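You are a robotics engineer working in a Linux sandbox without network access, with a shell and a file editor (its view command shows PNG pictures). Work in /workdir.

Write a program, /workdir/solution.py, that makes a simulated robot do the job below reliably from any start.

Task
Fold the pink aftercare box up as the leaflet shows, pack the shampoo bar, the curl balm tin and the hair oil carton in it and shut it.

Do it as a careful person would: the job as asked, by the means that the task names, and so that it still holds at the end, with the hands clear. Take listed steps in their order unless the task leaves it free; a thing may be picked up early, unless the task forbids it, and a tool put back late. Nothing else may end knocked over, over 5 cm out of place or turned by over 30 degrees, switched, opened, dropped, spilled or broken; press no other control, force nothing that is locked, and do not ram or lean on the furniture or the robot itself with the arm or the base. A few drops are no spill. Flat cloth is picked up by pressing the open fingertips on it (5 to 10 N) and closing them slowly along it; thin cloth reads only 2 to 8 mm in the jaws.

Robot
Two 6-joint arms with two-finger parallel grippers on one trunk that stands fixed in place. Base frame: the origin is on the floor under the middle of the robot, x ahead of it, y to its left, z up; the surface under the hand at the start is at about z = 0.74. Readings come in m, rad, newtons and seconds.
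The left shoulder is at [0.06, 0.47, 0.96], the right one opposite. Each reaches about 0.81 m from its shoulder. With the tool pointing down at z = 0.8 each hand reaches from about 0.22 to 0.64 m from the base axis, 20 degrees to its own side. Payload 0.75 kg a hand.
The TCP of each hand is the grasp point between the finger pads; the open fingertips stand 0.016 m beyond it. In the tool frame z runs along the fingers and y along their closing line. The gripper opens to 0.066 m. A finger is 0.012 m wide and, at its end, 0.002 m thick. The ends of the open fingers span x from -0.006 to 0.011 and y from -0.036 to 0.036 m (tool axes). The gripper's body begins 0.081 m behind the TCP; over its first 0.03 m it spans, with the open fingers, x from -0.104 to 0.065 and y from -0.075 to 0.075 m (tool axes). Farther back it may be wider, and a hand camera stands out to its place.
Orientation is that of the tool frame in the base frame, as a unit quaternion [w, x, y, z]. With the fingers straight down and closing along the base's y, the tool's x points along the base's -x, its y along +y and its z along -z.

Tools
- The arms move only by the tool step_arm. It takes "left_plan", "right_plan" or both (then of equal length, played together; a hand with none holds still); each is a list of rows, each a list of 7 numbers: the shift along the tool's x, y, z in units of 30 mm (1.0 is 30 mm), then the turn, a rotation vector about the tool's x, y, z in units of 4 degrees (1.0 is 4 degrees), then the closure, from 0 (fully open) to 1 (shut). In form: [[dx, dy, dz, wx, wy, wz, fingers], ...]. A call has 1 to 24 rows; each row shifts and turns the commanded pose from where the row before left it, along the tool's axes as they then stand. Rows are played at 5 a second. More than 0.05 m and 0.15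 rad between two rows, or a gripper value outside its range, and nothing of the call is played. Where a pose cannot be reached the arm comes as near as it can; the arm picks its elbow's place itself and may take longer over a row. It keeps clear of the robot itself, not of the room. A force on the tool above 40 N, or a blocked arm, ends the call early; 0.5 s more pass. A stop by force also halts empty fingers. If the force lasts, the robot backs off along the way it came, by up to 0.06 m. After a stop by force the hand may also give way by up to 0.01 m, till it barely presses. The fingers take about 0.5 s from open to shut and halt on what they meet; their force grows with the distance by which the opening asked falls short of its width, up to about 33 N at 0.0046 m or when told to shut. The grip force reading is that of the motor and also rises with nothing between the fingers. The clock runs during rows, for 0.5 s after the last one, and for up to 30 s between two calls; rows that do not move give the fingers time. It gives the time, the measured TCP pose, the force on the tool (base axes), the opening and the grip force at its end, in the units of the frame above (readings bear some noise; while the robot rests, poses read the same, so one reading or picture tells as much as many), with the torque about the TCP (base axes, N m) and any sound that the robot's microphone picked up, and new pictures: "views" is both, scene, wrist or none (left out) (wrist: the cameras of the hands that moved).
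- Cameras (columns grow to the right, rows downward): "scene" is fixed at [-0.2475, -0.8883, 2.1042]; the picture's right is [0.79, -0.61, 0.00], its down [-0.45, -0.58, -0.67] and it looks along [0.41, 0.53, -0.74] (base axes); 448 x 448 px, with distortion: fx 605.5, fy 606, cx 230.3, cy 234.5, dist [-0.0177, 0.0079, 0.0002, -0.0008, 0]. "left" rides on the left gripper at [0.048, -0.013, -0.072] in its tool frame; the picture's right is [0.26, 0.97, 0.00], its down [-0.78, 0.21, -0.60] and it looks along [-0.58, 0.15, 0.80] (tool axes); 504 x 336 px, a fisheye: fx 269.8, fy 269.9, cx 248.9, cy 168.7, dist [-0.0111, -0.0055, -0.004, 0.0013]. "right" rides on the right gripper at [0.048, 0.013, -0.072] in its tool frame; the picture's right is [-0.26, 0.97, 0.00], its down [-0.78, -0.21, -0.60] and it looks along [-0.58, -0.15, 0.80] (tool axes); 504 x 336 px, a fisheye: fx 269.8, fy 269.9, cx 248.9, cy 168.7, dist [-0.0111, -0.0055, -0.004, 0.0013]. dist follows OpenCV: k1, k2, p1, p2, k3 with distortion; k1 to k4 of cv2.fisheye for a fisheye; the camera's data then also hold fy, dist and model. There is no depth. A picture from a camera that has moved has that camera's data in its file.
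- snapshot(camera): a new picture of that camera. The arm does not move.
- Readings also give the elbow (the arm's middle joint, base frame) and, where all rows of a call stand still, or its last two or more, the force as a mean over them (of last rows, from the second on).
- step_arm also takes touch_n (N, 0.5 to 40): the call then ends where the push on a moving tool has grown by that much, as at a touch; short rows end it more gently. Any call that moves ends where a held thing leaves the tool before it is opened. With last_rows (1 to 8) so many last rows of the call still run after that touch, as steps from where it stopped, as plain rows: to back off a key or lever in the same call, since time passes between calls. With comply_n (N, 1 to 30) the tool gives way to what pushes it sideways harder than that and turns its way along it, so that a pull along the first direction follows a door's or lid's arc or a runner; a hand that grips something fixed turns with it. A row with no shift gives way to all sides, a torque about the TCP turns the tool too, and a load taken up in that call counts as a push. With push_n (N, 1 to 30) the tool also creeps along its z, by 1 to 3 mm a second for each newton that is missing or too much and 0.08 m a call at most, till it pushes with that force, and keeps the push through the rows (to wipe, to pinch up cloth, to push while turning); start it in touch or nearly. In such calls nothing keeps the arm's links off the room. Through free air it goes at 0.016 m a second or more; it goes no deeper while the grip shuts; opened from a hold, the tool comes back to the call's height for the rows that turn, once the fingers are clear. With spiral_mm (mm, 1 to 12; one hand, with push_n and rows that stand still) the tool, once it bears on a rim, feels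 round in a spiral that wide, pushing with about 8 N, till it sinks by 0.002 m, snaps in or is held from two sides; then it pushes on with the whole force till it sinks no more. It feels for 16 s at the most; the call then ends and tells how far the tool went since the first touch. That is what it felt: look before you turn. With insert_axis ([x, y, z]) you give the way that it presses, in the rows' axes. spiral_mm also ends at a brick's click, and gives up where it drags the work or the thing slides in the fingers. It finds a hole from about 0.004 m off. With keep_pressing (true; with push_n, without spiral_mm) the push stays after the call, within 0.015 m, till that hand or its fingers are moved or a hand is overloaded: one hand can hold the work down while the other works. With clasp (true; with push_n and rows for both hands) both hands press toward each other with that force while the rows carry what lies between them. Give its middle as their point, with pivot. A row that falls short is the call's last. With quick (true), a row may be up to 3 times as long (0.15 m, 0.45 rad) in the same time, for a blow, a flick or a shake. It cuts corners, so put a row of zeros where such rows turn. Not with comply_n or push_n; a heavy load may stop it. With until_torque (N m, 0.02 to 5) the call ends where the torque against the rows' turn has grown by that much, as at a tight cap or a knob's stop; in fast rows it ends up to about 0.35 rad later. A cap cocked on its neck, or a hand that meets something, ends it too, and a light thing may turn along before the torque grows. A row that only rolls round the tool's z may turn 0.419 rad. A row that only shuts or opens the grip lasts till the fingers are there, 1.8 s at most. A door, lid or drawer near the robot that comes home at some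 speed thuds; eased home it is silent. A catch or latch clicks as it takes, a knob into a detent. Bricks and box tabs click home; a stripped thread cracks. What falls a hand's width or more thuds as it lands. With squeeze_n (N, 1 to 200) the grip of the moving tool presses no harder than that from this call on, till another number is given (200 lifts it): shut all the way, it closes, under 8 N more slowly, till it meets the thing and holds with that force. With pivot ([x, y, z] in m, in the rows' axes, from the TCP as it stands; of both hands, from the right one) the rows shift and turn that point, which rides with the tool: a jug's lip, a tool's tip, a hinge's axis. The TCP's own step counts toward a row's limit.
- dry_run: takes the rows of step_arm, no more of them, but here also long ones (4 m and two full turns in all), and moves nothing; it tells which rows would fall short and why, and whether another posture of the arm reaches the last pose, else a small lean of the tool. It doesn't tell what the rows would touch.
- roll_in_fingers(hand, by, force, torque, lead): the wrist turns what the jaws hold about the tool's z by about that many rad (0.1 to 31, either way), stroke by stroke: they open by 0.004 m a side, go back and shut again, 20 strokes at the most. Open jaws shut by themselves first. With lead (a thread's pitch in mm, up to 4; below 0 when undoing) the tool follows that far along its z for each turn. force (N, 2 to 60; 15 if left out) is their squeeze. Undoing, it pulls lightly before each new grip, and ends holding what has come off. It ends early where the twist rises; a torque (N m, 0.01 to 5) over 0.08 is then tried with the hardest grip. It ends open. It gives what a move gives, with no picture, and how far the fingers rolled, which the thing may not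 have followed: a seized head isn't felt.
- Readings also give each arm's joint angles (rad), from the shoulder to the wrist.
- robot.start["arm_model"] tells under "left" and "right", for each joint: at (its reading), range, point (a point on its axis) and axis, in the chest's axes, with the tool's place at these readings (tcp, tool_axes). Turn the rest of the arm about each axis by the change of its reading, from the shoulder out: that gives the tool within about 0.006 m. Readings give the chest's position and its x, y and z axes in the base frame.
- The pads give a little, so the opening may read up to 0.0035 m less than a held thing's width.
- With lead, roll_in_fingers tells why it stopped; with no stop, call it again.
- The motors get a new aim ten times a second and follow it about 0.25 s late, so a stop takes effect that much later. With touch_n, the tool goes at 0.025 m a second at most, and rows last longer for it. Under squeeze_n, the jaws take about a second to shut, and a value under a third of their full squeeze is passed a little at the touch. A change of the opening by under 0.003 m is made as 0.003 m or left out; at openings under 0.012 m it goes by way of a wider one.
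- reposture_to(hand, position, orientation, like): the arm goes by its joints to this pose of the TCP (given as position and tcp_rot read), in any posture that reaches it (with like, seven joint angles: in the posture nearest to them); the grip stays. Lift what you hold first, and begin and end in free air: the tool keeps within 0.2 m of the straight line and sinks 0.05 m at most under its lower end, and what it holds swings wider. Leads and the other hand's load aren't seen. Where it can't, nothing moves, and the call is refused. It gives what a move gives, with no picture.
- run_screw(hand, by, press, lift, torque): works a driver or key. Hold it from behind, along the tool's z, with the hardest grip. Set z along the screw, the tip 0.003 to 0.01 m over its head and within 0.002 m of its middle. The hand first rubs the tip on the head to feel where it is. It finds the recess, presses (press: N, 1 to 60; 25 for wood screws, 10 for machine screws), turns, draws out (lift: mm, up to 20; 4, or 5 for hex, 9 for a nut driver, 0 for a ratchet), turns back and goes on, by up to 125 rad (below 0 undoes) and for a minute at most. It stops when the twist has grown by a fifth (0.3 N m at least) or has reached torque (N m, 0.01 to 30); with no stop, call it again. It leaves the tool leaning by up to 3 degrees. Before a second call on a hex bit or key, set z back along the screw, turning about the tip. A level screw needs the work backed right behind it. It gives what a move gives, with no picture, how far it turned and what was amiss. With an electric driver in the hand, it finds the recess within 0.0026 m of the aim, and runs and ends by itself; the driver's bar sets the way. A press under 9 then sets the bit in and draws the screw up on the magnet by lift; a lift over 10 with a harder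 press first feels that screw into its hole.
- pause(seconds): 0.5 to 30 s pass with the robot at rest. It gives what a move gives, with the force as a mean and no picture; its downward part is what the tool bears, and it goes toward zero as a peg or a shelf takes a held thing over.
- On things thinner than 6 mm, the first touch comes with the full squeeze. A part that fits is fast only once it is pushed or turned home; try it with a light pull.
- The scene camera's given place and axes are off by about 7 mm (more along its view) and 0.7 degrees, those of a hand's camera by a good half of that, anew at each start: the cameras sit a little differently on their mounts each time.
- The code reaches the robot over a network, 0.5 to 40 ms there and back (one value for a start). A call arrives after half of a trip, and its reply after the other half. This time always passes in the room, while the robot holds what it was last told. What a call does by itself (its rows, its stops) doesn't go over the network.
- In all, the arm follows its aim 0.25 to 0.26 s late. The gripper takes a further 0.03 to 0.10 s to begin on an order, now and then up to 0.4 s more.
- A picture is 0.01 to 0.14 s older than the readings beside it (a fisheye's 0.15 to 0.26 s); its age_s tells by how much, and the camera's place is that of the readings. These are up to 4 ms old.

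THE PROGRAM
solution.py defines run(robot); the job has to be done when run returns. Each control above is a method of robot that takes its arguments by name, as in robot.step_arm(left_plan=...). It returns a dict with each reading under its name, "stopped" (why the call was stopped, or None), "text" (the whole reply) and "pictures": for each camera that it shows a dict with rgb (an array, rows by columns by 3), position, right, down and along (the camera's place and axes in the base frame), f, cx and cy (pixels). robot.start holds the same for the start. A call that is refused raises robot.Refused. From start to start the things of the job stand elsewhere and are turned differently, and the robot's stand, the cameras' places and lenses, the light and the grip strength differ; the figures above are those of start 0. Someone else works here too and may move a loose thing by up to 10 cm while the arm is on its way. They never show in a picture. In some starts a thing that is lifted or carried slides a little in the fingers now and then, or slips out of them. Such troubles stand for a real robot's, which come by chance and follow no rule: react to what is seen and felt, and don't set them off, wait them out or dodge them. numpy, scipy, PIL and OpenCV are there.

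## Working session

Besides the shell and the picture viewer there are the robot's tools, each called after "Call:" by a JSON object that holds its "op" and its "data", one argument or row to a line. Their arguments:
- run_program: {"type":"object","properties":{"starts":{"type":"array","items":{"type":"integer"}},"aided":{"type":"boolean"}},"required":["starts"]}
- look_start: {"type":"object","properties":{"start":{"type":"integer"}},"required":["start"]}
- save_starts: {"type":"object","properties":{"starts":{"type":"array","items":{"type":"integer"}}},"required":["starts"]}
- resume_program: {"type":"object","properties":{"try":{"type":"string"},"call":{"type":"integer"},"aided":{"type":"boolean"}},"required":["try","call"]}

Start 0 reads:
time_s: 0.0
left_position: [0.284, 0.0488, 1.0533]
left_tcp_rot: [-0.005, 0.002, 1.0, 0.007]
left_ft_force: [-0.5, 0.1, 0.1]
left_wrist_torque: [0.01, -0.01, -0.01]
left_width: 0.066
left_gripper_force: 0.0
left_joint angles: [1.08, 0.45, 0.0, 0.956, 0.003, 1.752, 1.079]
left_elbow: [0.147, 0.3069, 1.2038]
right_position: [0.3784, -0.307, 0.99]
right_tcp_rot: [-0.006, -0.001, 1.0, -0.003]
right_ft_force: [0.6, 0.9, 0.3]
right_wrist_torque: [-0.03, -0.05, 0.02]
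right_width: 0.066
right_gripper_force: 0.0
right_joint angles: [0.473, 0.03, 0.0, 1.772, 0.002, 1.354, 0.469]
right_elbow: [0.1209, -0.4389, 1.2578]
chest position: [-0.0001, -0.0, 0.96]
chest axes: [[1.0, -0.0002, 0.0], [0.0002, 1.0, 0.0], [0.0, 0.0, 1.0]]
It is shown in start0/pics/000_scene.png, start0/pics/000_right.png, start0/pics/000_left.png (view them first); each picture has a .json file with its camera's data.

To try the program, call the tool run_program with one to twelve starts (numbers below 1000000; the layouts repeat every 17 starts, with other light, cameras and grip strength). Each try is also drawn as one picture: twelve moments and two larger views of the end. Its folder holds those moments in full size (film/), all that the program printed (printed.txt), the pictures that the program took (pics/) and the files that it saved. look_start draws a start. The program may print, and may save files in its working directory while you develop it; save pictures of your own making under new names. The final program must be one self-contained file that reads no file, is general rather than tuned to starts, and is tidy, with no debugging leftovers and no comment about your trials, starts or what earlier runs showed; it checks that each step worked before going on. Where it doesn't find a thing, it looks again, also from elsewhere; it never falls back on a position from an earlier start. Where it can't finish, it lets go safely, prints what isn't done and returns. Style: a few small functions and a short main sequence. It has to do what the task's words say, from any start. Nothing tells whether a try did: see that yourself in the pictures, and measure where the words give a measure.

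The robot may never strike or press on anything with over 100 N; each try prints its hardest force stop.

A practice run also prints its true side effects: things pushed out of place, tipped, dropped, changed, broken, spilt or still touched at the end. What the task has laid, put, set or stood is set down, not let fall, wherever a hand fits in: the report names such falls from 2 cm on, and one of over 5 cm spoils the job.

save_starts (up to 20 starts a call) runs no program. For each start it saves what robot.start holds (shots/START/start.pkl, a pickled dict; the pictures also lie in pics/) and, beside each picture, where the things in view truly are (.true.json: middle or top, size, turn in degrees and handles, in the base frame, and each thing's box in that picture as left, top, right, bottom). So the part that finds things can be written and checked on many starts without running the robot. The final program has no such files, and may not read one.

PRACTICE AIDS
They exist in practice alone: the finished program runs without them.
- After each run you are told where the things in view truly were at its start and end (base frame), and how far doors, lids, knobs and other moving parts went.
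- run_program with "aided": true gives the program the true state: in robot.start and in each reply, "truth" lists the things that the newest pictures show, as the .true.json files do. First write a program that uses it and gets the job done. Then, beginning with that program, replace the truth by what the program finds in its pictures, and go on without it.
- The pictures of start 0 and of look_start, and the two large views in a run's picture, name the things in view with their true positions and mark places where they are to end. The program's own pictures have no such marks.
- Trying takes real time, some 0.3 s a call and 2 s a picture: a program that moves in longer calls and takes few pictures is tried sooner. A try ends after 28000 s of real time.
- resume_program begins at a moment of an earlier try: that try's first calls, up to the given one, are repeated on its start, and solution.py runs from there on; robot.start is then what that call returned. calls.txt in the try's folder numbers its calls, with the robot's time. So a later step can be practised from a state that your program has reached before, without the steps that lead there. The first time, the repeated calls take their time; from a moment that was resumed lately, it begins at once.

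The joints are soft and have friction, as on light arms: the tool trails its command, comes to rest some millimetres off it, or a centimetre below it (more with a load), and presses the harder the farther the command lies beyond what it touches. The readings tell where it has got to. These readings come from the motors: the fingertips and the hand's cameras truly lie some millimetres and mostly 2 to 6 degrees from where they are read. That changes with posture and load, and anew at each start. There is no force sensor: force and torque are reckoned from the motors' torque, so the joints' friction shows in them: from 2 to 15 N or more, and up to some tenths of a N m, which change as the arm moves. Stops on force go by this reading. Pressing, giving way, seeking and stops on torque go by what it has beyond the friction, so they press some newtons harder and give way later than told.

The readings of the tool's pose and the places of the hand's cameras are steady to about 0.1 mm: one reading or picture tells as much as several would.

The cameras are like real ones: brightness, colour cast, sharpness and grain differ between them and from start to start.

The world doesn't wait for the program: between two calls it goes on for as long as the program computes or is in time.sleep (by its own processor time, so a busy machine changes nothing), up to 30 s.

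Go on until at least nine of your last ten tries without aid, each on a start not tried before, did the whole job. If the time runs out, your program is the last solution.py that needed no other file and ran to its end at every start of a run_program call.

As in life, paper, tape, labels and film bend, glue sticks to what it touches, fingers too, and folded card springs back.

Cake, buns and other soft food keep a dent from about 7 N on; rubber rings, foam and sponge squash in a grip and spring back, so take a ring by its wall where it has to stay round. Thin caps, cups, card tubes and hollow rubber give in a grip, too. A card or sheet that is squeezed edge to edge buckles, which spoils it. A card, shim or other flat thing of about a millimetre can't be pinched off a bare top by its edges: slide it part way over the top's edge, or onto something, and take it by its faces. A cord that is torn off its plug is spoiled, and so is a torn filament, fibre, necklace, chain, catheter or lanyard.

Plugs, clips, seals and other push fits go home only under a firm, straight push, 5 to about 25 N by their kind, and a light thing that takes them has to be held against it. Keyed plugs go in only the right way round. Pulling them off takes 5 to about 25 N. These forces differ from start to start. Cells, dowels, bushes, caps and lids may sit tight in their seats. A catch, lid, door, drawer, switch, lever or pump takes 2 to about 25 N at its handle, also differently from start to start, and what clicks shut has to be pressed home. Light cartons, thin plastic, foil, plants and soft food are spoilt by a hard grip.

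```bash
cd /workdir; ls -laR . | head -50; nproc; free -g; python3 -c "import numpy, scipy, cv2, PIL; print(numpy.__version__, scipy.__version__, cv2.__version__, PIL.__version__)"; python3 --version
```

```text
.:
total 16
drwxr-xr-x  4 agent agent 4096 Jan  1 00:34 .
drwxr-xr-x 22 root  root  4096 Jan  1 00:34 ..
drwxr-xr-x  2 agent agent 4096 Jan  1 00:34 pics
drwxr-xr-x  3 agent agent 4096 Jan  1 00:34 start0

./pics:
total 8
drwxr-xr-x 2 agent agent 4096 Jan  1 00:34 .
drwxr-xr-x 4 agent agent 4096 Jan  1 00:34 ..

./start0:
total 12
drwxr-xr-x 3 agent agent 4096 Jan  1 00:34 .
drwxr-xr-x 4 agent agent 4096 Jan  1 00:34 ..
drwxr-xr-x 2 agent agent 4096 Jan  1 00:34 pics

./start0/pics:
total 856
drwxr-xr-x 2 agent agent   4096 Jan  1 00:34 .
drwxr-xr-x 3 agent agent   4096 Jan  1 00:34 ..
-rw-r--r-- 1 agent agent    274 Jan  1  1970 000_left.json
-rw-r--r-- 1 agent agent 242417 Jan  1  1970 000_left.png
-rw-r--r-- 1 agent agent    277 Jan  1  1970 000_right.json
-rw-r--r-- 1 agent agent 275227 Jan  1  1970 000_right.png
-rw-r--r-- 1 agent agent    277 Jan  1  1970 000_scene.json
-rw-r--r-- 1 agent agent 327862 Jan  1  1970 000_scene.png
2
               total        used        free      shared  buff/cache   available
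Mem:               3           0           3           0           0           3
Swap:              0           0           0
2.3.5 1.16.1 4.12.0 12.3.0
Python 3.13.15
```

View /workdir/start0/pics/000_scene.png

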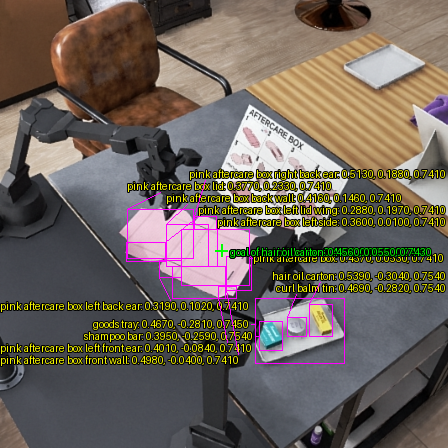

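View /workdir/start0/pics/000_right.png

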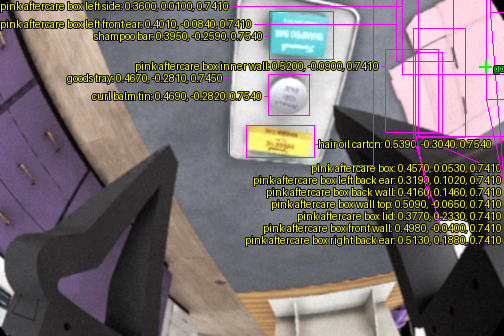

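View /workdir/start0/pics/000_left.png

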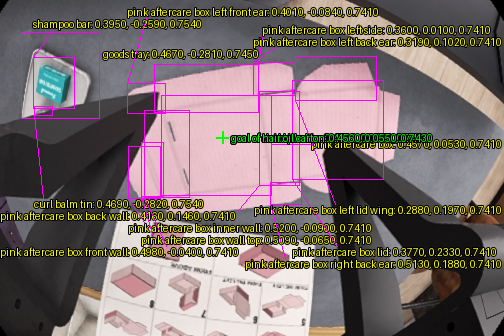

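Call:
{"op": "save_starts", "data": {
  "starts": [0,1,2,3,4,5,6,7,8,9,10,11,12,13,14,15,16]
}}

```text
shots/0: start.pkl, pics/000_scene.true.json, pics/000_right.true.json, pics/000_left.true.json
shots/1: start.pkl, pics/000_scene.true.json, pics/000_right.true.json, pics/000_left.true.json
shots/2: start.pkl, pics/000_scene.true.json, pics/000_right.true.json, pics/000_left.true.json
shots/3: start.pkl, pics/000_scene.true.json, pics/000_right.true.json, pics/000_left.true.json
shots/4: start.pkl, pics/000_scene.true.json, pics/000_right.true.json, pics/000_left.true.json
shots/5: start.pkl, pics/000_scene.true.json, pics/000_right.true.json, pics/000_left.true.json
shots/6: start.pkl, pics/000_scene.true.json, pics/000_right.true.json, pics/000_left.true.json
shots/7: start.pkl, pics/000_scene.true.json, pics/000_right.true.json, pics/000_left.true.json
shots/8: start.pkl, pics/000_scene.true.json, pics/000_right.true.json, pics/000_left.true.json
shots/9: start.pkl, pics/000_scene.true.json, pics/000_right.true.json, pics/000_left.true.json
shots/10: start.pkl, pics/000_scene.true.json, pics/000_right.true.json, pics/000_left.true.json
shots/11: start.pkl, pics/000_scene.true.json, pics/000_right.true.json, pics/000_left.true.json
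shots/12: start.pkl, pics/000_scene.true.json, pics/000_right.true.json, pics/000_left.true.json
shots/13: start.pkl, pics/000_scene.true.json, pics/000_right.true.json, pics/000_left.true.json
shots/14: start.pkl, pics/000_scene.true.json, pics/000_right.true.json, pics/000_left.true.json
shots/15: start.pkl, pics/000_scene.true.json, pics/000_right.true.json, pics/000_left.true.json
shots/16: start.pkl, pics/000_scene.true.json, pics/000_right.true.json, pics/000_left.true.json
```

```bash
cd /workdir; cat start0/pics/*.json; ls -R shots | head -40
```

```text
{"position": [0.2358, 0.0356, 1.1263], "right": [-0.2539, 0.9671, 0.0161], "down": [0.7814, 0.1953, 0.5927], "along": [0.5701, 0.163, -0.8053], "f": 269.8, "cx": 248.9, "cy": 168.7, "fy": 269.9, "dist": [-0.0111, -0.0055, -0.004, 0.0013], "model": "fisheye", "age_s": 0.194}{"position": [0.3306, -0.2925, 1.0638], "right": [0.2537, 0.9672, -0.0078], "down": [0.7829, -0.2006, 0.5888], "along": [0.568, -0.1555, -0.8082], "f": 269.8, "cx": 248.9, "cy": 168.7, "fy": 269.9, "dist": [-0.0111, -0.0055, -0.004, 0.0013], "model": "fisheye", "age_s": 0.212}{"position": [-0.2475, -0.8883, 2.1042], "right": [0.7893, -0.614, 0.0], "down": [-0.4537, -0.5834, -0.6737], "along": [0.4136, 0.5317, -0.739], "f": 605.5, "cx": 230.3, "cy": 234.5, "fy": 606.0, "dist": [-0.0177, 0.0079, 0.0002, -0.0008, 0], "model": "radial", "age_s": 0.101}shots:
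0
1
10
11
12
13
14
15
16
2
3
4
5
6
7
8
9

shots/0:
pics
start.pkl

shots/0/pics:
000_left.json
000_left.png
000_left.true.json
000_right.json
000_right.png
000_right.true.json
000_scene.json
000_scene.png
000_scene.true.json

shots/1:
pics
start.pkl

shots/1/pics:
000_left.json
```

```bash
cd /workdir; python3 -c "
import json
d=json.load(open('shots/0/pics/000_scene.true.json'))
print(type(d))
if isinstance(d,dict):
    for k,v in d.items():
        if isinstance(v,list):
            for x in v: print(k,x)
        else: print(k,v)
else:
    for x in d: print(x)
import pickle
s=pickle.load(open('shots/0/start.pkl','rb'))
for k,v in s.items():
    if k!='pictures': print(k,':',v)
print({k:(v if k!='rgb' else v.shape) for k,v in s['pictures']['scene'].items()})
"
python3 -c "
from PIL import Image
im=Image.open('shots/0/pics/000_scene.png').resize((1344,1344),Image.LANCZOS); im.save('/tmp/a.png')
im=Image.open('shots/0/pics/000_left.png').rotate(180).resize((1512,1008),Image.LANCZOS); im.save('/tmp/b.png')
"
```

```text
<class 'dict'>
time_s 0.0
things {'name': 'pink aftercare box', 'centre': [0.457, 0.053, 0.741], 'size': [0.163, 0.153, 0.003], 'yaw': 24.0, 'tilt': 0, 'foot_top_z': [0.74, 0.743], 'box': [181, 229, 249, 285]}
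things {'name': 'shampoo bar', 'centre': [0.395, -0.259, 0.754], 'size': [0.062, 0.048, 0.02], 'yaw': -103.0, 'tilt': 0, 'foot_top_z': [0.744, 0.764], 'box': [259, 321, 282, 350]}
things {'name': 'pink aftercare box inside', 'top': [0.456, 0.055, 0.743], 'size': [0.136, 0.116], 'yaw': 24.0}
things {'name': 'curl balm tin', 'centre': [0.469, -0.282, 0.754], 'size': [0.05, 0.05, 0.02], 'yaw': -115.0, 'tilt': 0, 'foot_top_z': [0.744, 0.764], 'box': [287, 317, 306, 336]}
things {'name': 'hair oil carton', 'centre': [0.539, -0.304, 0.754], 'size': [0.088, 0.028, 0.02], 'yaw': -110.0, 'tilt': 0, 'foot_top_z': [0.744, 0.764], 'box': [309, 304, 332, 336]}
things {'name': 'goods tray', 'centre': [0.467, -0.281, 0.745], 'size': [0.14, 0.235, 0.01], 'yaw': -107.0, 'tilt': 0, 'foot_top_z': [0.74, 0.75], 'box': [255, 298, 344, 363]}
things {'name': 'pink aftercare box left back ear', 'centre': [0.319, 0.102, 0.741], 'handles': [[0.319, 0.125, 0.741]], 'moves': 'turns', 'axis': [0.91, 0.41, 0.0], 'pivot': [0.329, 0.076, 0.741], 'now': 0.0, 'shut_open': [90.0, 0.0], 'box': [159, 260, 181, 277]}
things {'name': 'pink aftercare box left side', 'centre': [0.36, 0.01, 0.741], 'moves': 'turns', 'axis': [-0.41, 0.91, 0.0], 'pivot': [0.382, 0.02, 0.741], 'now': -0.0, 'shut_open': [90.0, 0.0], 'box': [172, 266, 225, 298]}
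things {'name': 'pink aftercare box left front ear', 'centre': [0.401, -0.084, 0.741], 'handles': [[0.42, -0.1, 0.741]], 'moves': 'turns', 'axis': [-0.91, -0.41, 0.0], 'pivot': [0.389, -0.057, 0.741], 'now': -0.0, 'shut_open': [90.0, 0.0], 'box': [218, 286, 236, 298]}
things {'name': 'pink aftercare box left lid wing', 'centre': [0.288, 0.197, 0.741], 'handles': [[0.27, 0.202, 0.741]], 'moves': 'turns', 'axis': [-0.41, 0.91, 0.0], 'pivot': [0.306, 0.202, 0.741], 'now': 0.0, 'shut_open': [90.0, 0.0], 'box': [126, 242, 165, 261]}
things {'name': 'pink aftercare box back wall', 'centre': [0.416, 0.146, 0.741], 'moves': 'turns', 'axis': [0.91, 0.41, 0.0], 'pivot': [0.426, 0.123, 0.741], 'now': -0.0, 'shut_open': [90.0, 0.0], 'box': [166, 224, 208, 266]}
things {'name': 'pink aftercare box inner wall', 'centre': [0.52, -0.09, 0.741], 'handles': [[0.527, -0.105, 0.741]], 'moves': 'turns', 'axis': [-0.91, -0.41, 0.0], 'pivot': [0.511, -0.068, 0.741], 'now': 0.0, 'shut_open': [90.0, 0.0]}
things {'name': 'pink aftercare box wall top', 'centre': [0.509, -0.065, 0.741], 'moves': 'turns', 'axis': [-0.91, -0.41, 0.0], 'pivot': [0.508, -0.062, 0.741], 'now': -0.0, 'shut_open': [90.0, 0.0]}
things {'name': 'pink aftercare box lid', 'centre': [0.377, 0.233, 0.741], 'moves': 'turns', 'axis': [0.91, 0.41, 0.0], 'pivot': [0.406, 0.168, 0.741], 'now': 0.0, 'shut_open': [90.0, 0.0], 'box': [127, 209, 193, 258]}
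things {'name': 'pink aftercare box front wall', 'centre': [0.498, -0.04, 0.741], 'moves': 'turns', 'axis': [-0.91, -0.41, 0.0], 'pivot': [0.488, -0.017, 0.741], 'now': -0.0, 'shut_open': [90.0, 0.0], 'box': [226, 256, 251, 290]}
things {'name': 'pink aftercare box right back ear', 'centre': [0.513, 0.188, 0.741], 'handles': [[0.5, 0.206, 0.741]], 'moves': 'turns', 'axis': [0.91, 0.41, 0.0], 'pivot': [0.524, 0.163, 0.741], 'now': 0.0, 'shut_open': [90.0, 0.0], 'box': [194, 216, 216, 229]}
stopped : None
text : time_s: 0.0
left_position: [0.284, 0.0488, 1.0533]
left_tcp_rot: [-0.005, 0.002, 1.0, 0.007]
left_ft_force: [-0.5, 0.1, 0.1]
left_wrist_torque: [0.01, -0.01, -0.01]
left_width: 0.066
left_gripper_force: 0.0
left_joint angles: [1.08, 0.45, 0.0, 0.956, 0.003, 1.752, 1.079]
left_elbow: [0.147, 0.3069, 1.2038]
right_position: [0.3784, -0.307, 0.99]
right_tcp_rot: [-0.006, -0.001, 1.0, -0.003]
right_ft_force: [0.6, 0.9, 0.3]
right_wrist_torque: [-0.03, -0.05, 0.02]
right_width: 0.066
right_gripper_force: 0.0
right_joint angles: [0.473, 0.03, 0.0, 1.772, 0.002, 1.354, 0.469]
right_elbow: [0.1209, -0.4389, 1.2578]
chest position: [-0.0001, -0.0, 0.96]
chest axes: [[1.0, -0.0002, 0.0], [0.0002, 1.0, 0.0], [0.0, 0.0, 1.0]]
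time_s : 0.0
left_position : [0.284, 0.0488, 1.0533]
left_tcp_rot : [-0.005, 0.002, 1.0, 0.007]
left_ft_force : [-0.5, 0.1, 0.1]
left_wrist_torque : [0.01, -0.01, -0.01]
left_width : 0.066
left_gripper_force : 0.0
left_joint angles : [1.08, 0.45, 0.0, 0.956, 0.003, 1.752, 1.079]
left_elbow : [0.147, 0.3069, 1.2038]
right_position : [0.3784, -0.307, 0.99]
right_tcp_rot : [-0.006, -0.001, 1.0, -0.003]
right_ft_force : [0.6, 0.9, 0.3]
right_wrist_torque : [-0.03, -0.05, 0.02]
right_width : 0.066
right_gripper_force : 0.0
right_joint angles : [0.473, 0.03, 0.0, 1.772, 0.002, 1.354, 0.469]
right_elbow : [0.1209, -0.4389, 1.2578]
chest position : [-0.0001, -0.0, 0.96]
chest axes : [[1.0, -0.0002, 0.0], [0.0002, 1.0, 0.0], [0.0, 0.0, 1.0]]
arm_model : {'left': {'at': [1.08071, 0.45082, 0.0, 0.95679, 0.00279, 1.75144, 1.07774], 'range': [[-3.05433, 3.05433], [-1.81514, 1.22173], [0.0, 0.0], [0.03491, 3.10669], [-3.05433, 3.05433], [-1.8326, 2.19911], [-3.05433, 3.05433]], 'point': [[0.06, 0.47, -0.0481], [0.06, 0.47, 0.0], [0.06, 0.47, 0.0], [0.1468, 0.3074, 0.2441], [0.2397, 0.1333, 0.2766], [0.2861, 0.0462, 0.2928], [0.285, 0.0477, 0.1881]], 'axis': [[0.0, 0.0, -1.0], [0.8823, 0.4708, 0.0], [0.0, 0.0, 0.0], [0.8823, 0.4708, 0.0], [-0.4645, 0.8705, -0.1625], [0.8825, 0.4704, -0.0027], [0.0106, -0.0142, 0.9998]], 'slides': [False, False, False, False, False, False, False], 'tcp': [0.2841, 0.049, 0.0931], 'tool_axes': [[-0.9999, 0.0025, 0.0098], [0.0026, 0.9999, 0.0141], [-0.0098, 0.0142, -0.9999]]}, 'right': {'at': [0.47298, 0.0295, 0.0, 1.77151, 0.00157, 1.35472, 0.46967], 'range': [[-3.05433, 3.05433], [-1.81514, 1.22173], [0.0, 0.0], [0.03491, 3.10669], [-3.05433, 3.05433], [-1.8326, 2.19911], [-3.05433, 3.05433]], 'point': [[0.06, -0.47, -0.048], [0.06, -0.47, 0.0], [0.06, -0.47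, 0.0], [0.1209, -0.4388, 0.2981], [0.2942, -0.3501, 0.2525], [0.3809, -0.3058, 0.2297], [0.3795, -0.3063, 0.1249]], 'axis': [[0.0, 0.0, 1.0], [-0.4556, 0.8902, 0.0], [0.0, 0.0, 0.0], [-0.4556, 0.8902, 0.0], [0.8667, 0.4435, -0.2282], [-0.4553, 0.8904, 0.0015], [-0.0133, -0.0052, -0.9999]], 'slides': [False, False, False, False, False, False, False], 'tcp': [0.3783, -0.3068, 0.0299], 'tool_axes': [[-0.9999, -0.0021, 0.0125], [-0.0022, 1.0, -0.0051], [-0.0125, -0.0052, -0.9999]]}}
{'position': array([-0.2475, -0.8883,  2.1042]), 'right': array([ 0.7893, -0.614 ,  0.    ]), 'down': array([-0.4537, -0.5834, -0.6737]), 'along': array([ 0.4136,  0.5317, -0.739 ]), 'f': 605.5, 'cx': 230.3, 'cy': 234.5, 'fy': 606.0, 'dist': array([-0.0177,  0.0079,  0.0002, -0.0008,  0.    ]), 'model': 'radial', 'age_s': 0.101, 'rgb': (448, 448, 3)}
```

View /tmp/a.png

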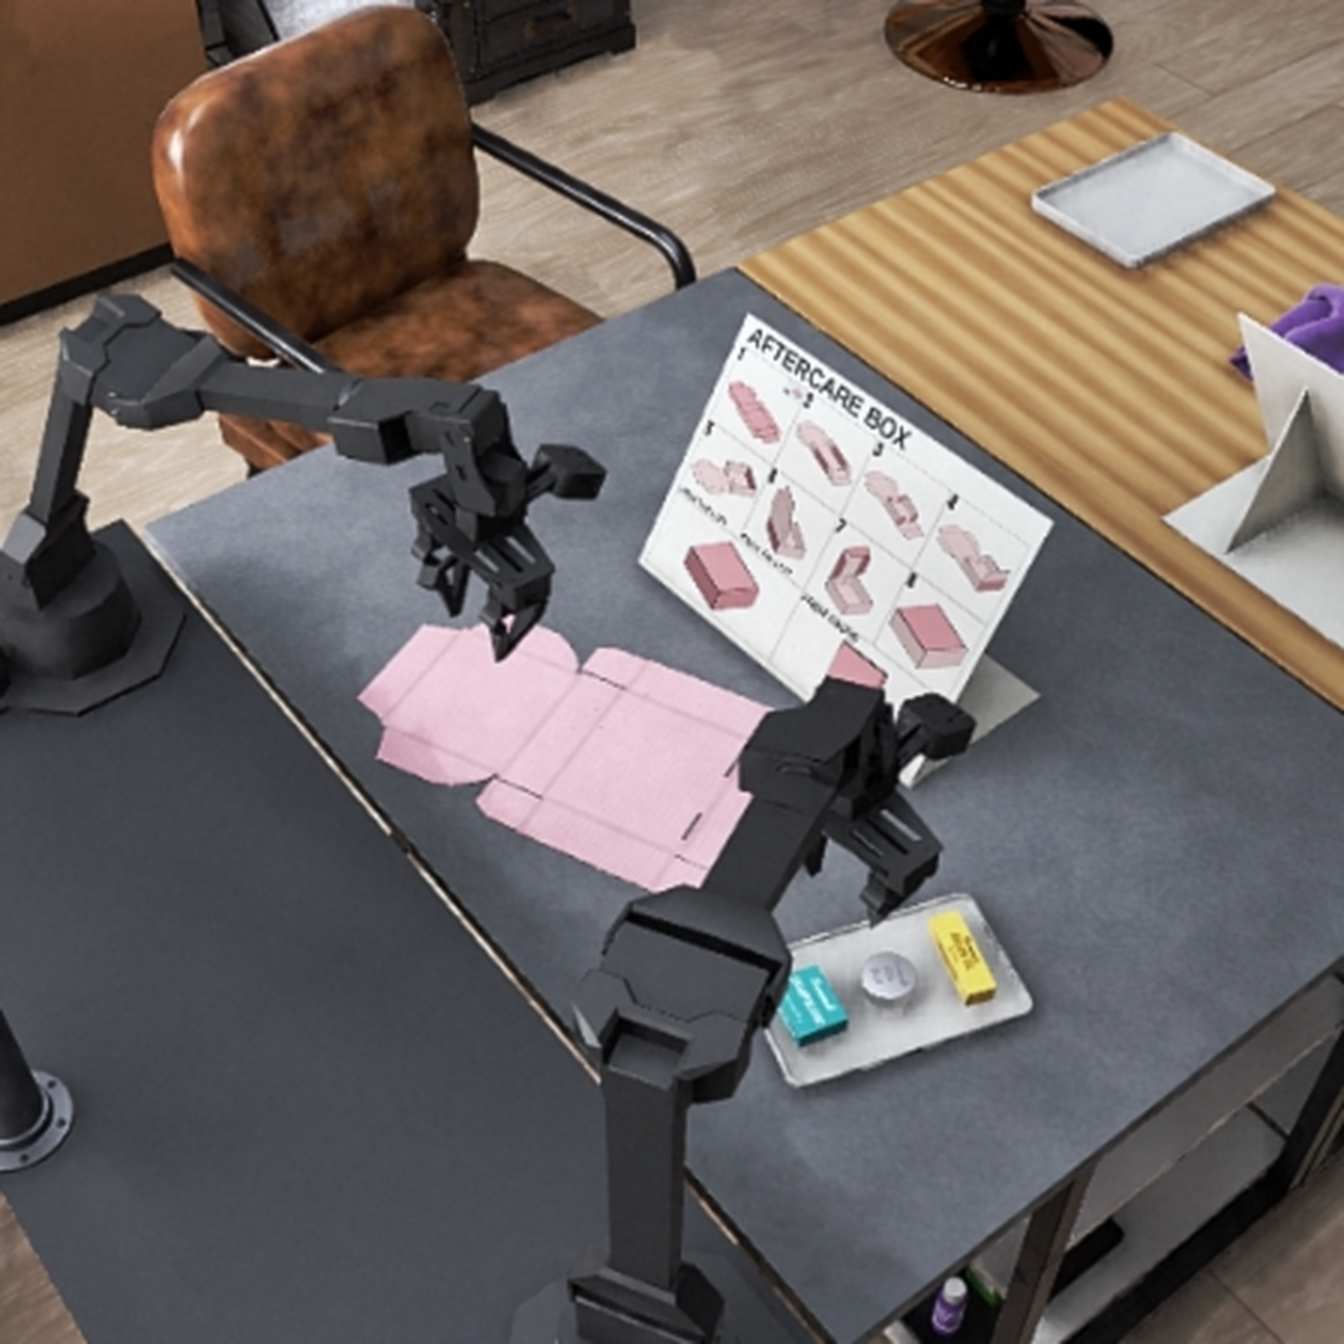

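View /tmp/b.png

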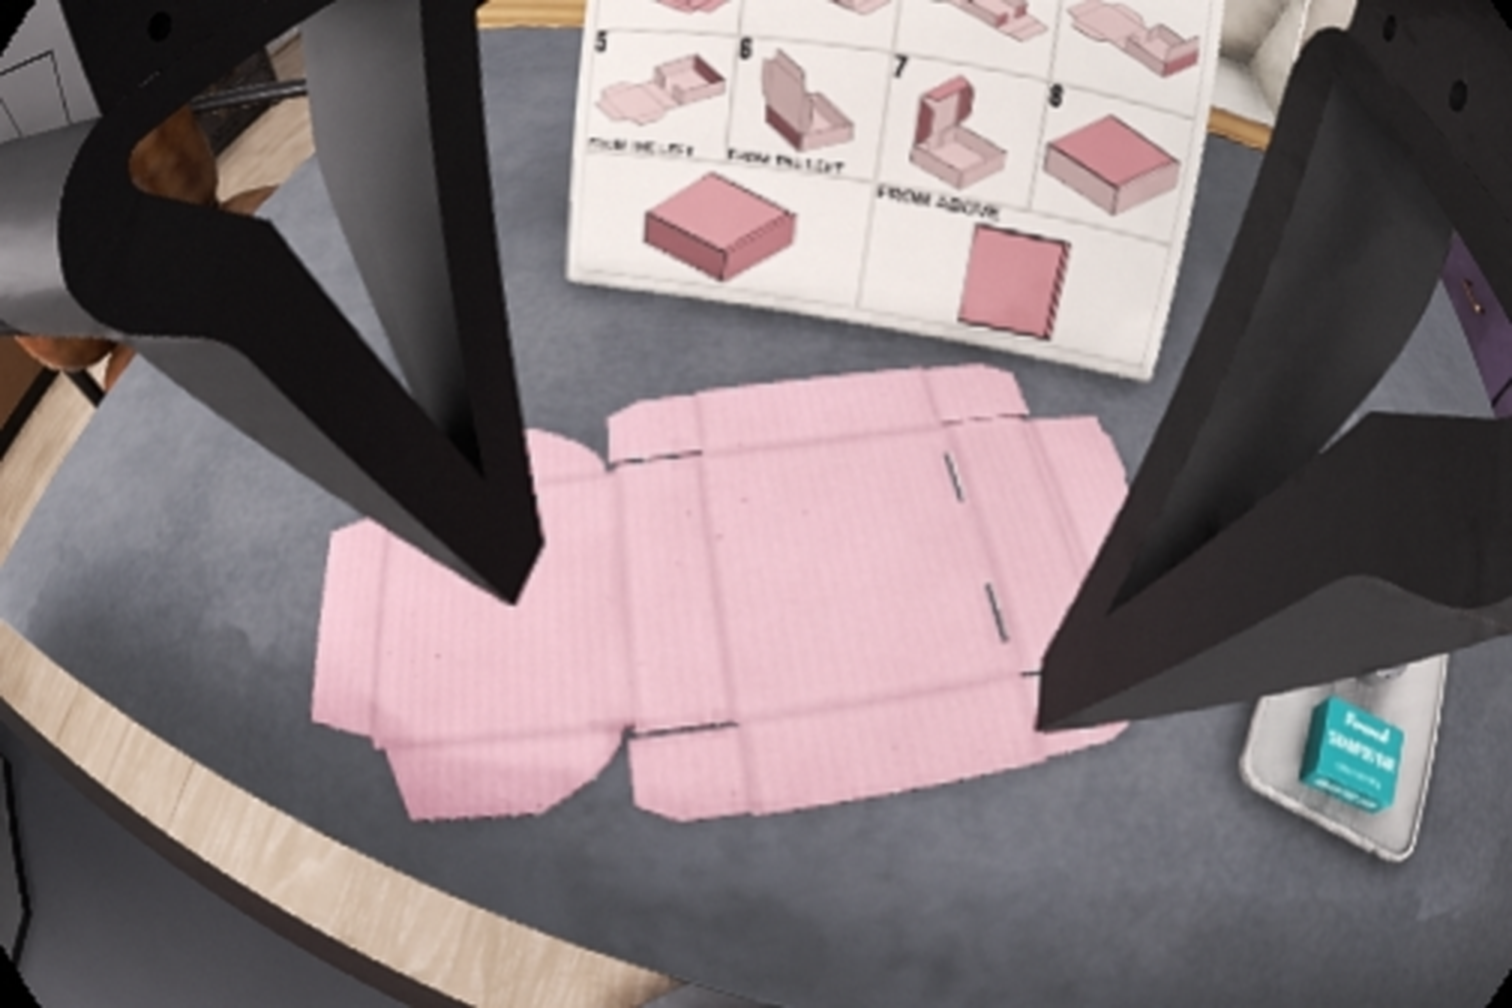

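```bash
cd /workdir; python3 -c "
import json,pickle
from PIL import Image
for s in range(17):
    th={}
    for c in ['scene','left','right']:
        for t in json.load(open(f'shots/{s}/pics/000_{c}.true.json'))['things']: th[t['name']]=t
    st=pickle.load(open(f'shots/{s}/start.pkl','rb'))
    print(s, st['left_position'], st['right_position'], st['chest position'])
    for n,t in th.items():
        if 'moves' not in t: print('    ',n, t.get('centre',t.get('top')), t['size'], t['yaw'])
W=Image.new('RGB',(448*5,448*4))
for s in range(17):
    W.paste(Image.open(f'shots/{s}/pics/000_scene.png'),(448*(s%5),448*(s//5)))
W.save('/tmp/a.png')
"

```

```text
0 [0.284, 0.0488, 1.0533] [0.3784, -0.307, 0.99] [-0.0001, -0.0, 0.96]
     pink aftercare box [0.457, 0.053, 0.741] [0.163, 0.153, 0.003] 24.0
     shampoo bar [0.395, -0.259, 0.754] [0.062, 0.048, 0.02] -103.0
     pink aftercare box inside [0.456, 0.055, 0.743] [0.136, 0.116] 24.0
     curl balm tin [0.469, -0.282, 0.754] [0.05, 0.05, 0.02] -115.0
     hair oil carton [0.539, -0.304, 0.754] [0.088, 0.028, 0.02] -110.0
     goods tray [0.467, -0.281, 0.745] [0.14, 0.235, 0.01] -107.0
1 [0.287, -0.0095, 0.9453] [0.286, -0.3711, 1.0591] [-0.0, 0.0002, 0.9601]
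     pink aftercare box [0.371, 0.029, 0.741] [0.163, 0.153, 0.003] 13.0
     shampoo bar [0.289, -0.333, 0.754] [0.062, 0.048, 0.02] -64.0
     pink aftercare box inside [0.37, 0.031, 0.743] [0.136, 0.116] 13.0
     curl balm tin [0.361, -0.303, 0.754] [0.05, 0.05, 0.02] -76.0
     hair oil carton [0.429, -0.275, 0.754] [0.088, 0.028, 0.02] -71.0
2 [0.2721, 0.0981, 1.0705] [0.3652, -0.2014, 1.0287] [-0.0002, -0.0001, 0.96]
     pink aftercare box [0.447, 0.147, 0.741] [0.163, 0.153, 0.003] -11.0
     shampoo bar [0.525, -0.175, 0.754] [0.062, 0.048, 0.02] 98.0
     pink aftercare box inside [0.448, 0.149, 0.743] [0.136, 0.116] -11.0
     curl balm tin [0.447, -0.181, 0.754] [0.05, 0.05, 0.02] 86.0
     hair oil carton [0.374, -0.186, 0.754] [0.088, 0.028, 0.02] 91.0
     goods tray [0.45, -0.181, 0.745] [0.14, 0.235, 0.01] 94.0
3 [0.287, -0.0017, 0.9446] [0.3284, -0.3639, 1.0147] [0.0001, -0.0002, 0.96]
     pink aftercare box [0.437, -0.007, 0.741] [0.163, 0.153, 0.003] -6.0
     shampoo bar [0.496, -0.285, 0.754] [0.062, 0.048, 0.02] 124.0
     pink aftercare box inside [0.437, -0.006, 0.743] [0.136, 0.116] -6.0
     curl balm tin [0.428, -0.325, 0.754] [0.05, 0.05, 0.02] 112.0
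     hair oil carton [0.365, -0.361, 0.754] [0.088, 0.028, 0.02] 117.0
     goods tray [0.431, -0.323, 0.745] [0.14, 0.235, 0.01] 120.0
4 [0.3516, 0.0155, 0.9738] [0.3974, -0.2805, 1.0628] [-0.0001, 0.0, 0.9601]
     pink aftercare box [0.422, 0.079, 0.741] [0.163, 0.153, 0.003] 31.0
     shampoo bar [0.41, -0.229, 0.754] [0.062, 0.048, 0.02] -167.0
     pink aftercare box inside [0.421, 0.081, 0.743] [0.136, 0.116] 31.0
     curl balm tin [0.423, -0.306, 0.754] [0.05, 0.05, 0.02] -179.0
     hair oil carton [0.434, -0.378, 0.754] [0.088, 0.028, 0.02] -174.0
     goods tray [0.422, -0.303, 0.745] [0.14, 0.235, 0.01] -171.0
5 [0.281, 0.0658, 1.0521] [0.4207, -0.3268, 1.0518] [-0.0001, -0.0001, 0.96]
     pink aftercare box [0.388, 0.106, 0.741] [0.163, 0.153, 0.003] -8.0
     shampoo bar [0.382, -0.155, 0.754] [0.062, 0.048, 0.02] -147.0
     pink aftercare box inside [0.388, 0.107, 0.743] [0.136, 0.116] -8.0
     curl balm tin [0.42, -0.223, 0.754] [0.05, 0.05, 0.02] -159.0
     hair oil carton [0.456, -0.286, 0.754] [0.088, 0.028, 0.02] -154.0
     goods tray [0.419, -0.22, 0.745] [0.14, 0.235, 0.01] -151.0
6 [0.2814, 0.0626, 1.0649] [0.3588, -0.2131, 1.053] [-0.0001, 0.0001, 0.9601]
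     pink aftercare box [0.47, 0.101, 0.741] [0.163, 0.153, 0.003] -11.0
     shampoo bar [0.53, -0.236, 0.754] [0.062, 0.048, 0.02] 75.0
     pink aftercare box inside [0.47, 0.103, 0.743] [0.136, 0.116] -11.0
     curl balm tin [0.456, -0.21, 0.754] [0.05, 0.05, 0.02] 63.0
     hair oil carton [0.388, -0.186, 0.754] [0.088, 0.028, 0.02] 68.0
     goods tray [0.459, -0.211, 0.745] [0.14, 0.235, 0.01] 71.0
7 [0.3438, 0.0771, 0.9756] [0.432, -0.4079, 0.9946] [-0.0, -0.0001, 0.96]
     pink aftercare box [0.379, 0.065, 0.741] [0.163, 0.153, 0.003] 5.0
     shampoo bar [0.49, -0.268, 0.754] [0.062, 0.048, 0.02] 107.0
     pink aftercare box inside [0.379, 0.067, 0.743] [0.136, 0.116] 5.0
     curl balm tin [0.414, -0.286, 0.754] [0.05, 0.05, 0.02] 95.0
     hair oil carton [0.343, -0.302, 0.754] [0.088, 0.028, 0.02] 100.0
     goods tray [0.417, -0.285, 0.745] [0.14, 0.235, 0.01] 103.0
8 [0.3415, 0.0879, 1.0251] [0.3704, -0.1916, 1.0114] [-0.0, -0.0, 0.9602]
     pink aftercare box [0.477, 0.137, 0.741] [0.163, 0.153, 0.003] 24.0
     shampoo bar [0.512, -0.22, 0.754] [0.062, 0.048, 0.02] 86.0
     pink aftercare box inside [0.476, 0.139, 0.743] [0.136, 0.116] 24.0
     curl balm tin [0.435, -0.209, 0.754] [0.05, 0.05, 0.02] 74.0
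     hair oil carton [0.362, -0.199, 0.754] [0.088, 0.028, 0.02] 79.0
     goods tray [0.438, -0.21, 0.745] [0.14, 0.235, 0.01] 82.0
9 [0.3788, 0.2402, 0.9937] [0.3453, -0.0687, 1.0109] [0.0, -0.0001, 0.9599]
     pink aftercare box [0.495, 0.214, 0.741] [0.163, 0.153, 0.003] -8.0
     shampoo bar [0.447, -0.106, 0.754] [0.062, 0.048, 0.02] -70.0
     pink aftercare box inside [0.495, 0.216, 0.743] [0.136, 0.116] -8.0
     curl balm tin [0.522, -0.085, 0.754] [0.05, 0.05, 0.02] -82.0
     hair oil carton [0.592, -0.066, 0.754] [0.088, 0.028, 0.02] -77.0
     goods tray [0.519, -0.086, 0.745] [0.14, 0.235, 0.01] -74.0
10 [0.3686, 0.1945, 1.004] [0.3299, -0.1245, 1.009] [0.0001, 0.0001, 0.96]
     pink aftercare box [0.441, 0.227, 0.741] [0.163, 0.153, 0.003] -9.0
     shampoo bar [0.443, -0.057, 0.754] [0.062, 0.048, 0.02] 108.0
     pink aftercare box inside [0.441, 0.229, 0.743] [0.136, 0.116] -9.0
     curl balm tin [0.367, -0.076, 0.754] [0.05, 0.05, 0.02] 96.0
     hair oil carton [0.296, -0.093, 0.754] [0.088, 0.028, 0.02] 101.0
     goods tray [0.37, -0.075, 0.745] [0.14, 0.235, 0.01] 104.0
11 [0.3221, 0.1442, 1.0112] [0.3258, -0.1354, 1.0126] [-0.0001, -0.0, 0.96]
     pink aftercare box [0.423, 0.181, 0.741] [0.163, 0.153, 0.003] 24.0
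     shampoo bar [0.478, -0.134, 0.754] [0.062, 0.048, 0.02] 108.0
     pink aftercare box inside [0.423, 0.182, 0.743] [0.136, 0.116] 24.0
     curl balm tin [0.402, -0.153, 0.754] [0.05, 0.05, 0.02] 96.0
     hair oil carton [0.332, -0.171, 0.754] [0.088, 0.028, 0.02] 101.0
     goods tray [0.405, -0.152, 0.745] [0.14, 0.235, 0.01] 104.0
12 [0.3359, 0.1072, 0.9959] [0.3605, -0.2109, 1.0252] [-0.0, -0.0001, 0.9599]
     pink aftercare box [0.43, 0.19, 0.741] [0.163, 0.153, 0.003] -2.0
     shampoo bar [0.331, -0.158, 0.754] [0.062, 0.048, 0.02] -97.0
     pink aftercare box inside [0.43, 0.192, 0.743] [0.136, 0.116] -2.0
     curl balm tin [0.408, -0.174, 0.754] [0.05, 0.05, 0.02] -109.0
     hair oil carton [0.479, -0.188, 0.754] [0.088, 0.028, 0.02] -104.0
     goods tray [0.405, -0.173, 0.745] [0.14, 0.235, 0.01] -101.0
13 [0.3421, 0.0833, 1.0115] [0.3414, -0.2408, 1.0482] [-0.0, 0.0, 0.9599]
     pink aftercare box [0.388, 0.112, 0.741] [0.163, 0.153, 0.003] -11.0
     shampoo bar [0.486, -0.225, 0.754] [0.062, 0.048, 0.02] 117.0
     pink aftercare box inside [0.388, 0.114, 0.743] [0.136, 0.116] -11.0
     curl balm tin [0.414, -0.256, 0.754] [0.05, 0.05, 0.02] 105.0
     hair oil carton [0.347, -0.285, 0.754] [0.088, 0.028, 0.02] 110.0
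     goods tray [0.417, -0.254, 0.745] [0.14, 0.235, 0.01] 113.0
14 [0.3358, 0.1077, 1.0071] [0.3951, -0.236, 1.0421] [0.0, 0.0, 0.96]
     pink aftercare box [0.381, 0.161, 0.741] [0.163, 0.153, 0.003] 21.0
     shampoo bar [0.423, -0.138, 0.754] [0.062, 0.048, 0.02] 163.0
     pink aftercare box inside [0.381, 0.162, 0.743] [0.136, 0.116] 21.0
     curl balm tin [0.395, -0.211, 0.754] [0.05, 0.05, 0.02] 151.0
     hair oil carton [0.369, -0.279, 0.754] [0.088, 0.028, 0.02] 156.0
     goods tray [0.396, -0.208, 0.745] [0.14, 0.235, 0.01] 159.0
15 [0.3291, 0.1272, 1.0028] [0.361, -0.2076, 0.9974] [0.0, -0.0, 0.9598]
     pink aftercare box [0.446, 0.118, 0.741] [0.163, 0.153, 0.003] -6.0
     shampoo bar [0.405, -0.131, 0.754] [0.062, 0.048, 0.02] 167.0
     pink aftercare box inside [0.446, 0.12, 0.743] [0.136, 0.116] -6.0
     curl balm tin [0.382, -0.206, 0.754] [0.05, 0.05, 0.02] 155.0
     hair oil carton [0.36, -0.275, 0.754] [0.088, 0.028, 0.02] 160.0
     goods tray [0.383, -0.203, 0.745] [0.14, 0.235, 0.01] 163.0
16 [0.3808, 0.233, 0.9995] [0.2678, -0.107, 1.0729] [-0.0002, -0.0001, 0.96]
     pink aftercare box [0.406, 0.212, 0.741] [0.163, 0.153, 0.003] -2.0
     shampoo bar [0.45, -0.126, 0.754] [0.062, 0.048, 0.02] 93.0
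     pink aftercare box inside [0.406, 0.214, 0.743] [0.136, 0.116] -2.0
     curl balm tin [0.372, -0.125, 0.754] [0.05, 0.05, 0.02] 81.0
     hair oil carton [0.299, -0.124, 0.754] [0.088, 0.028, 0.02] 86.0
```

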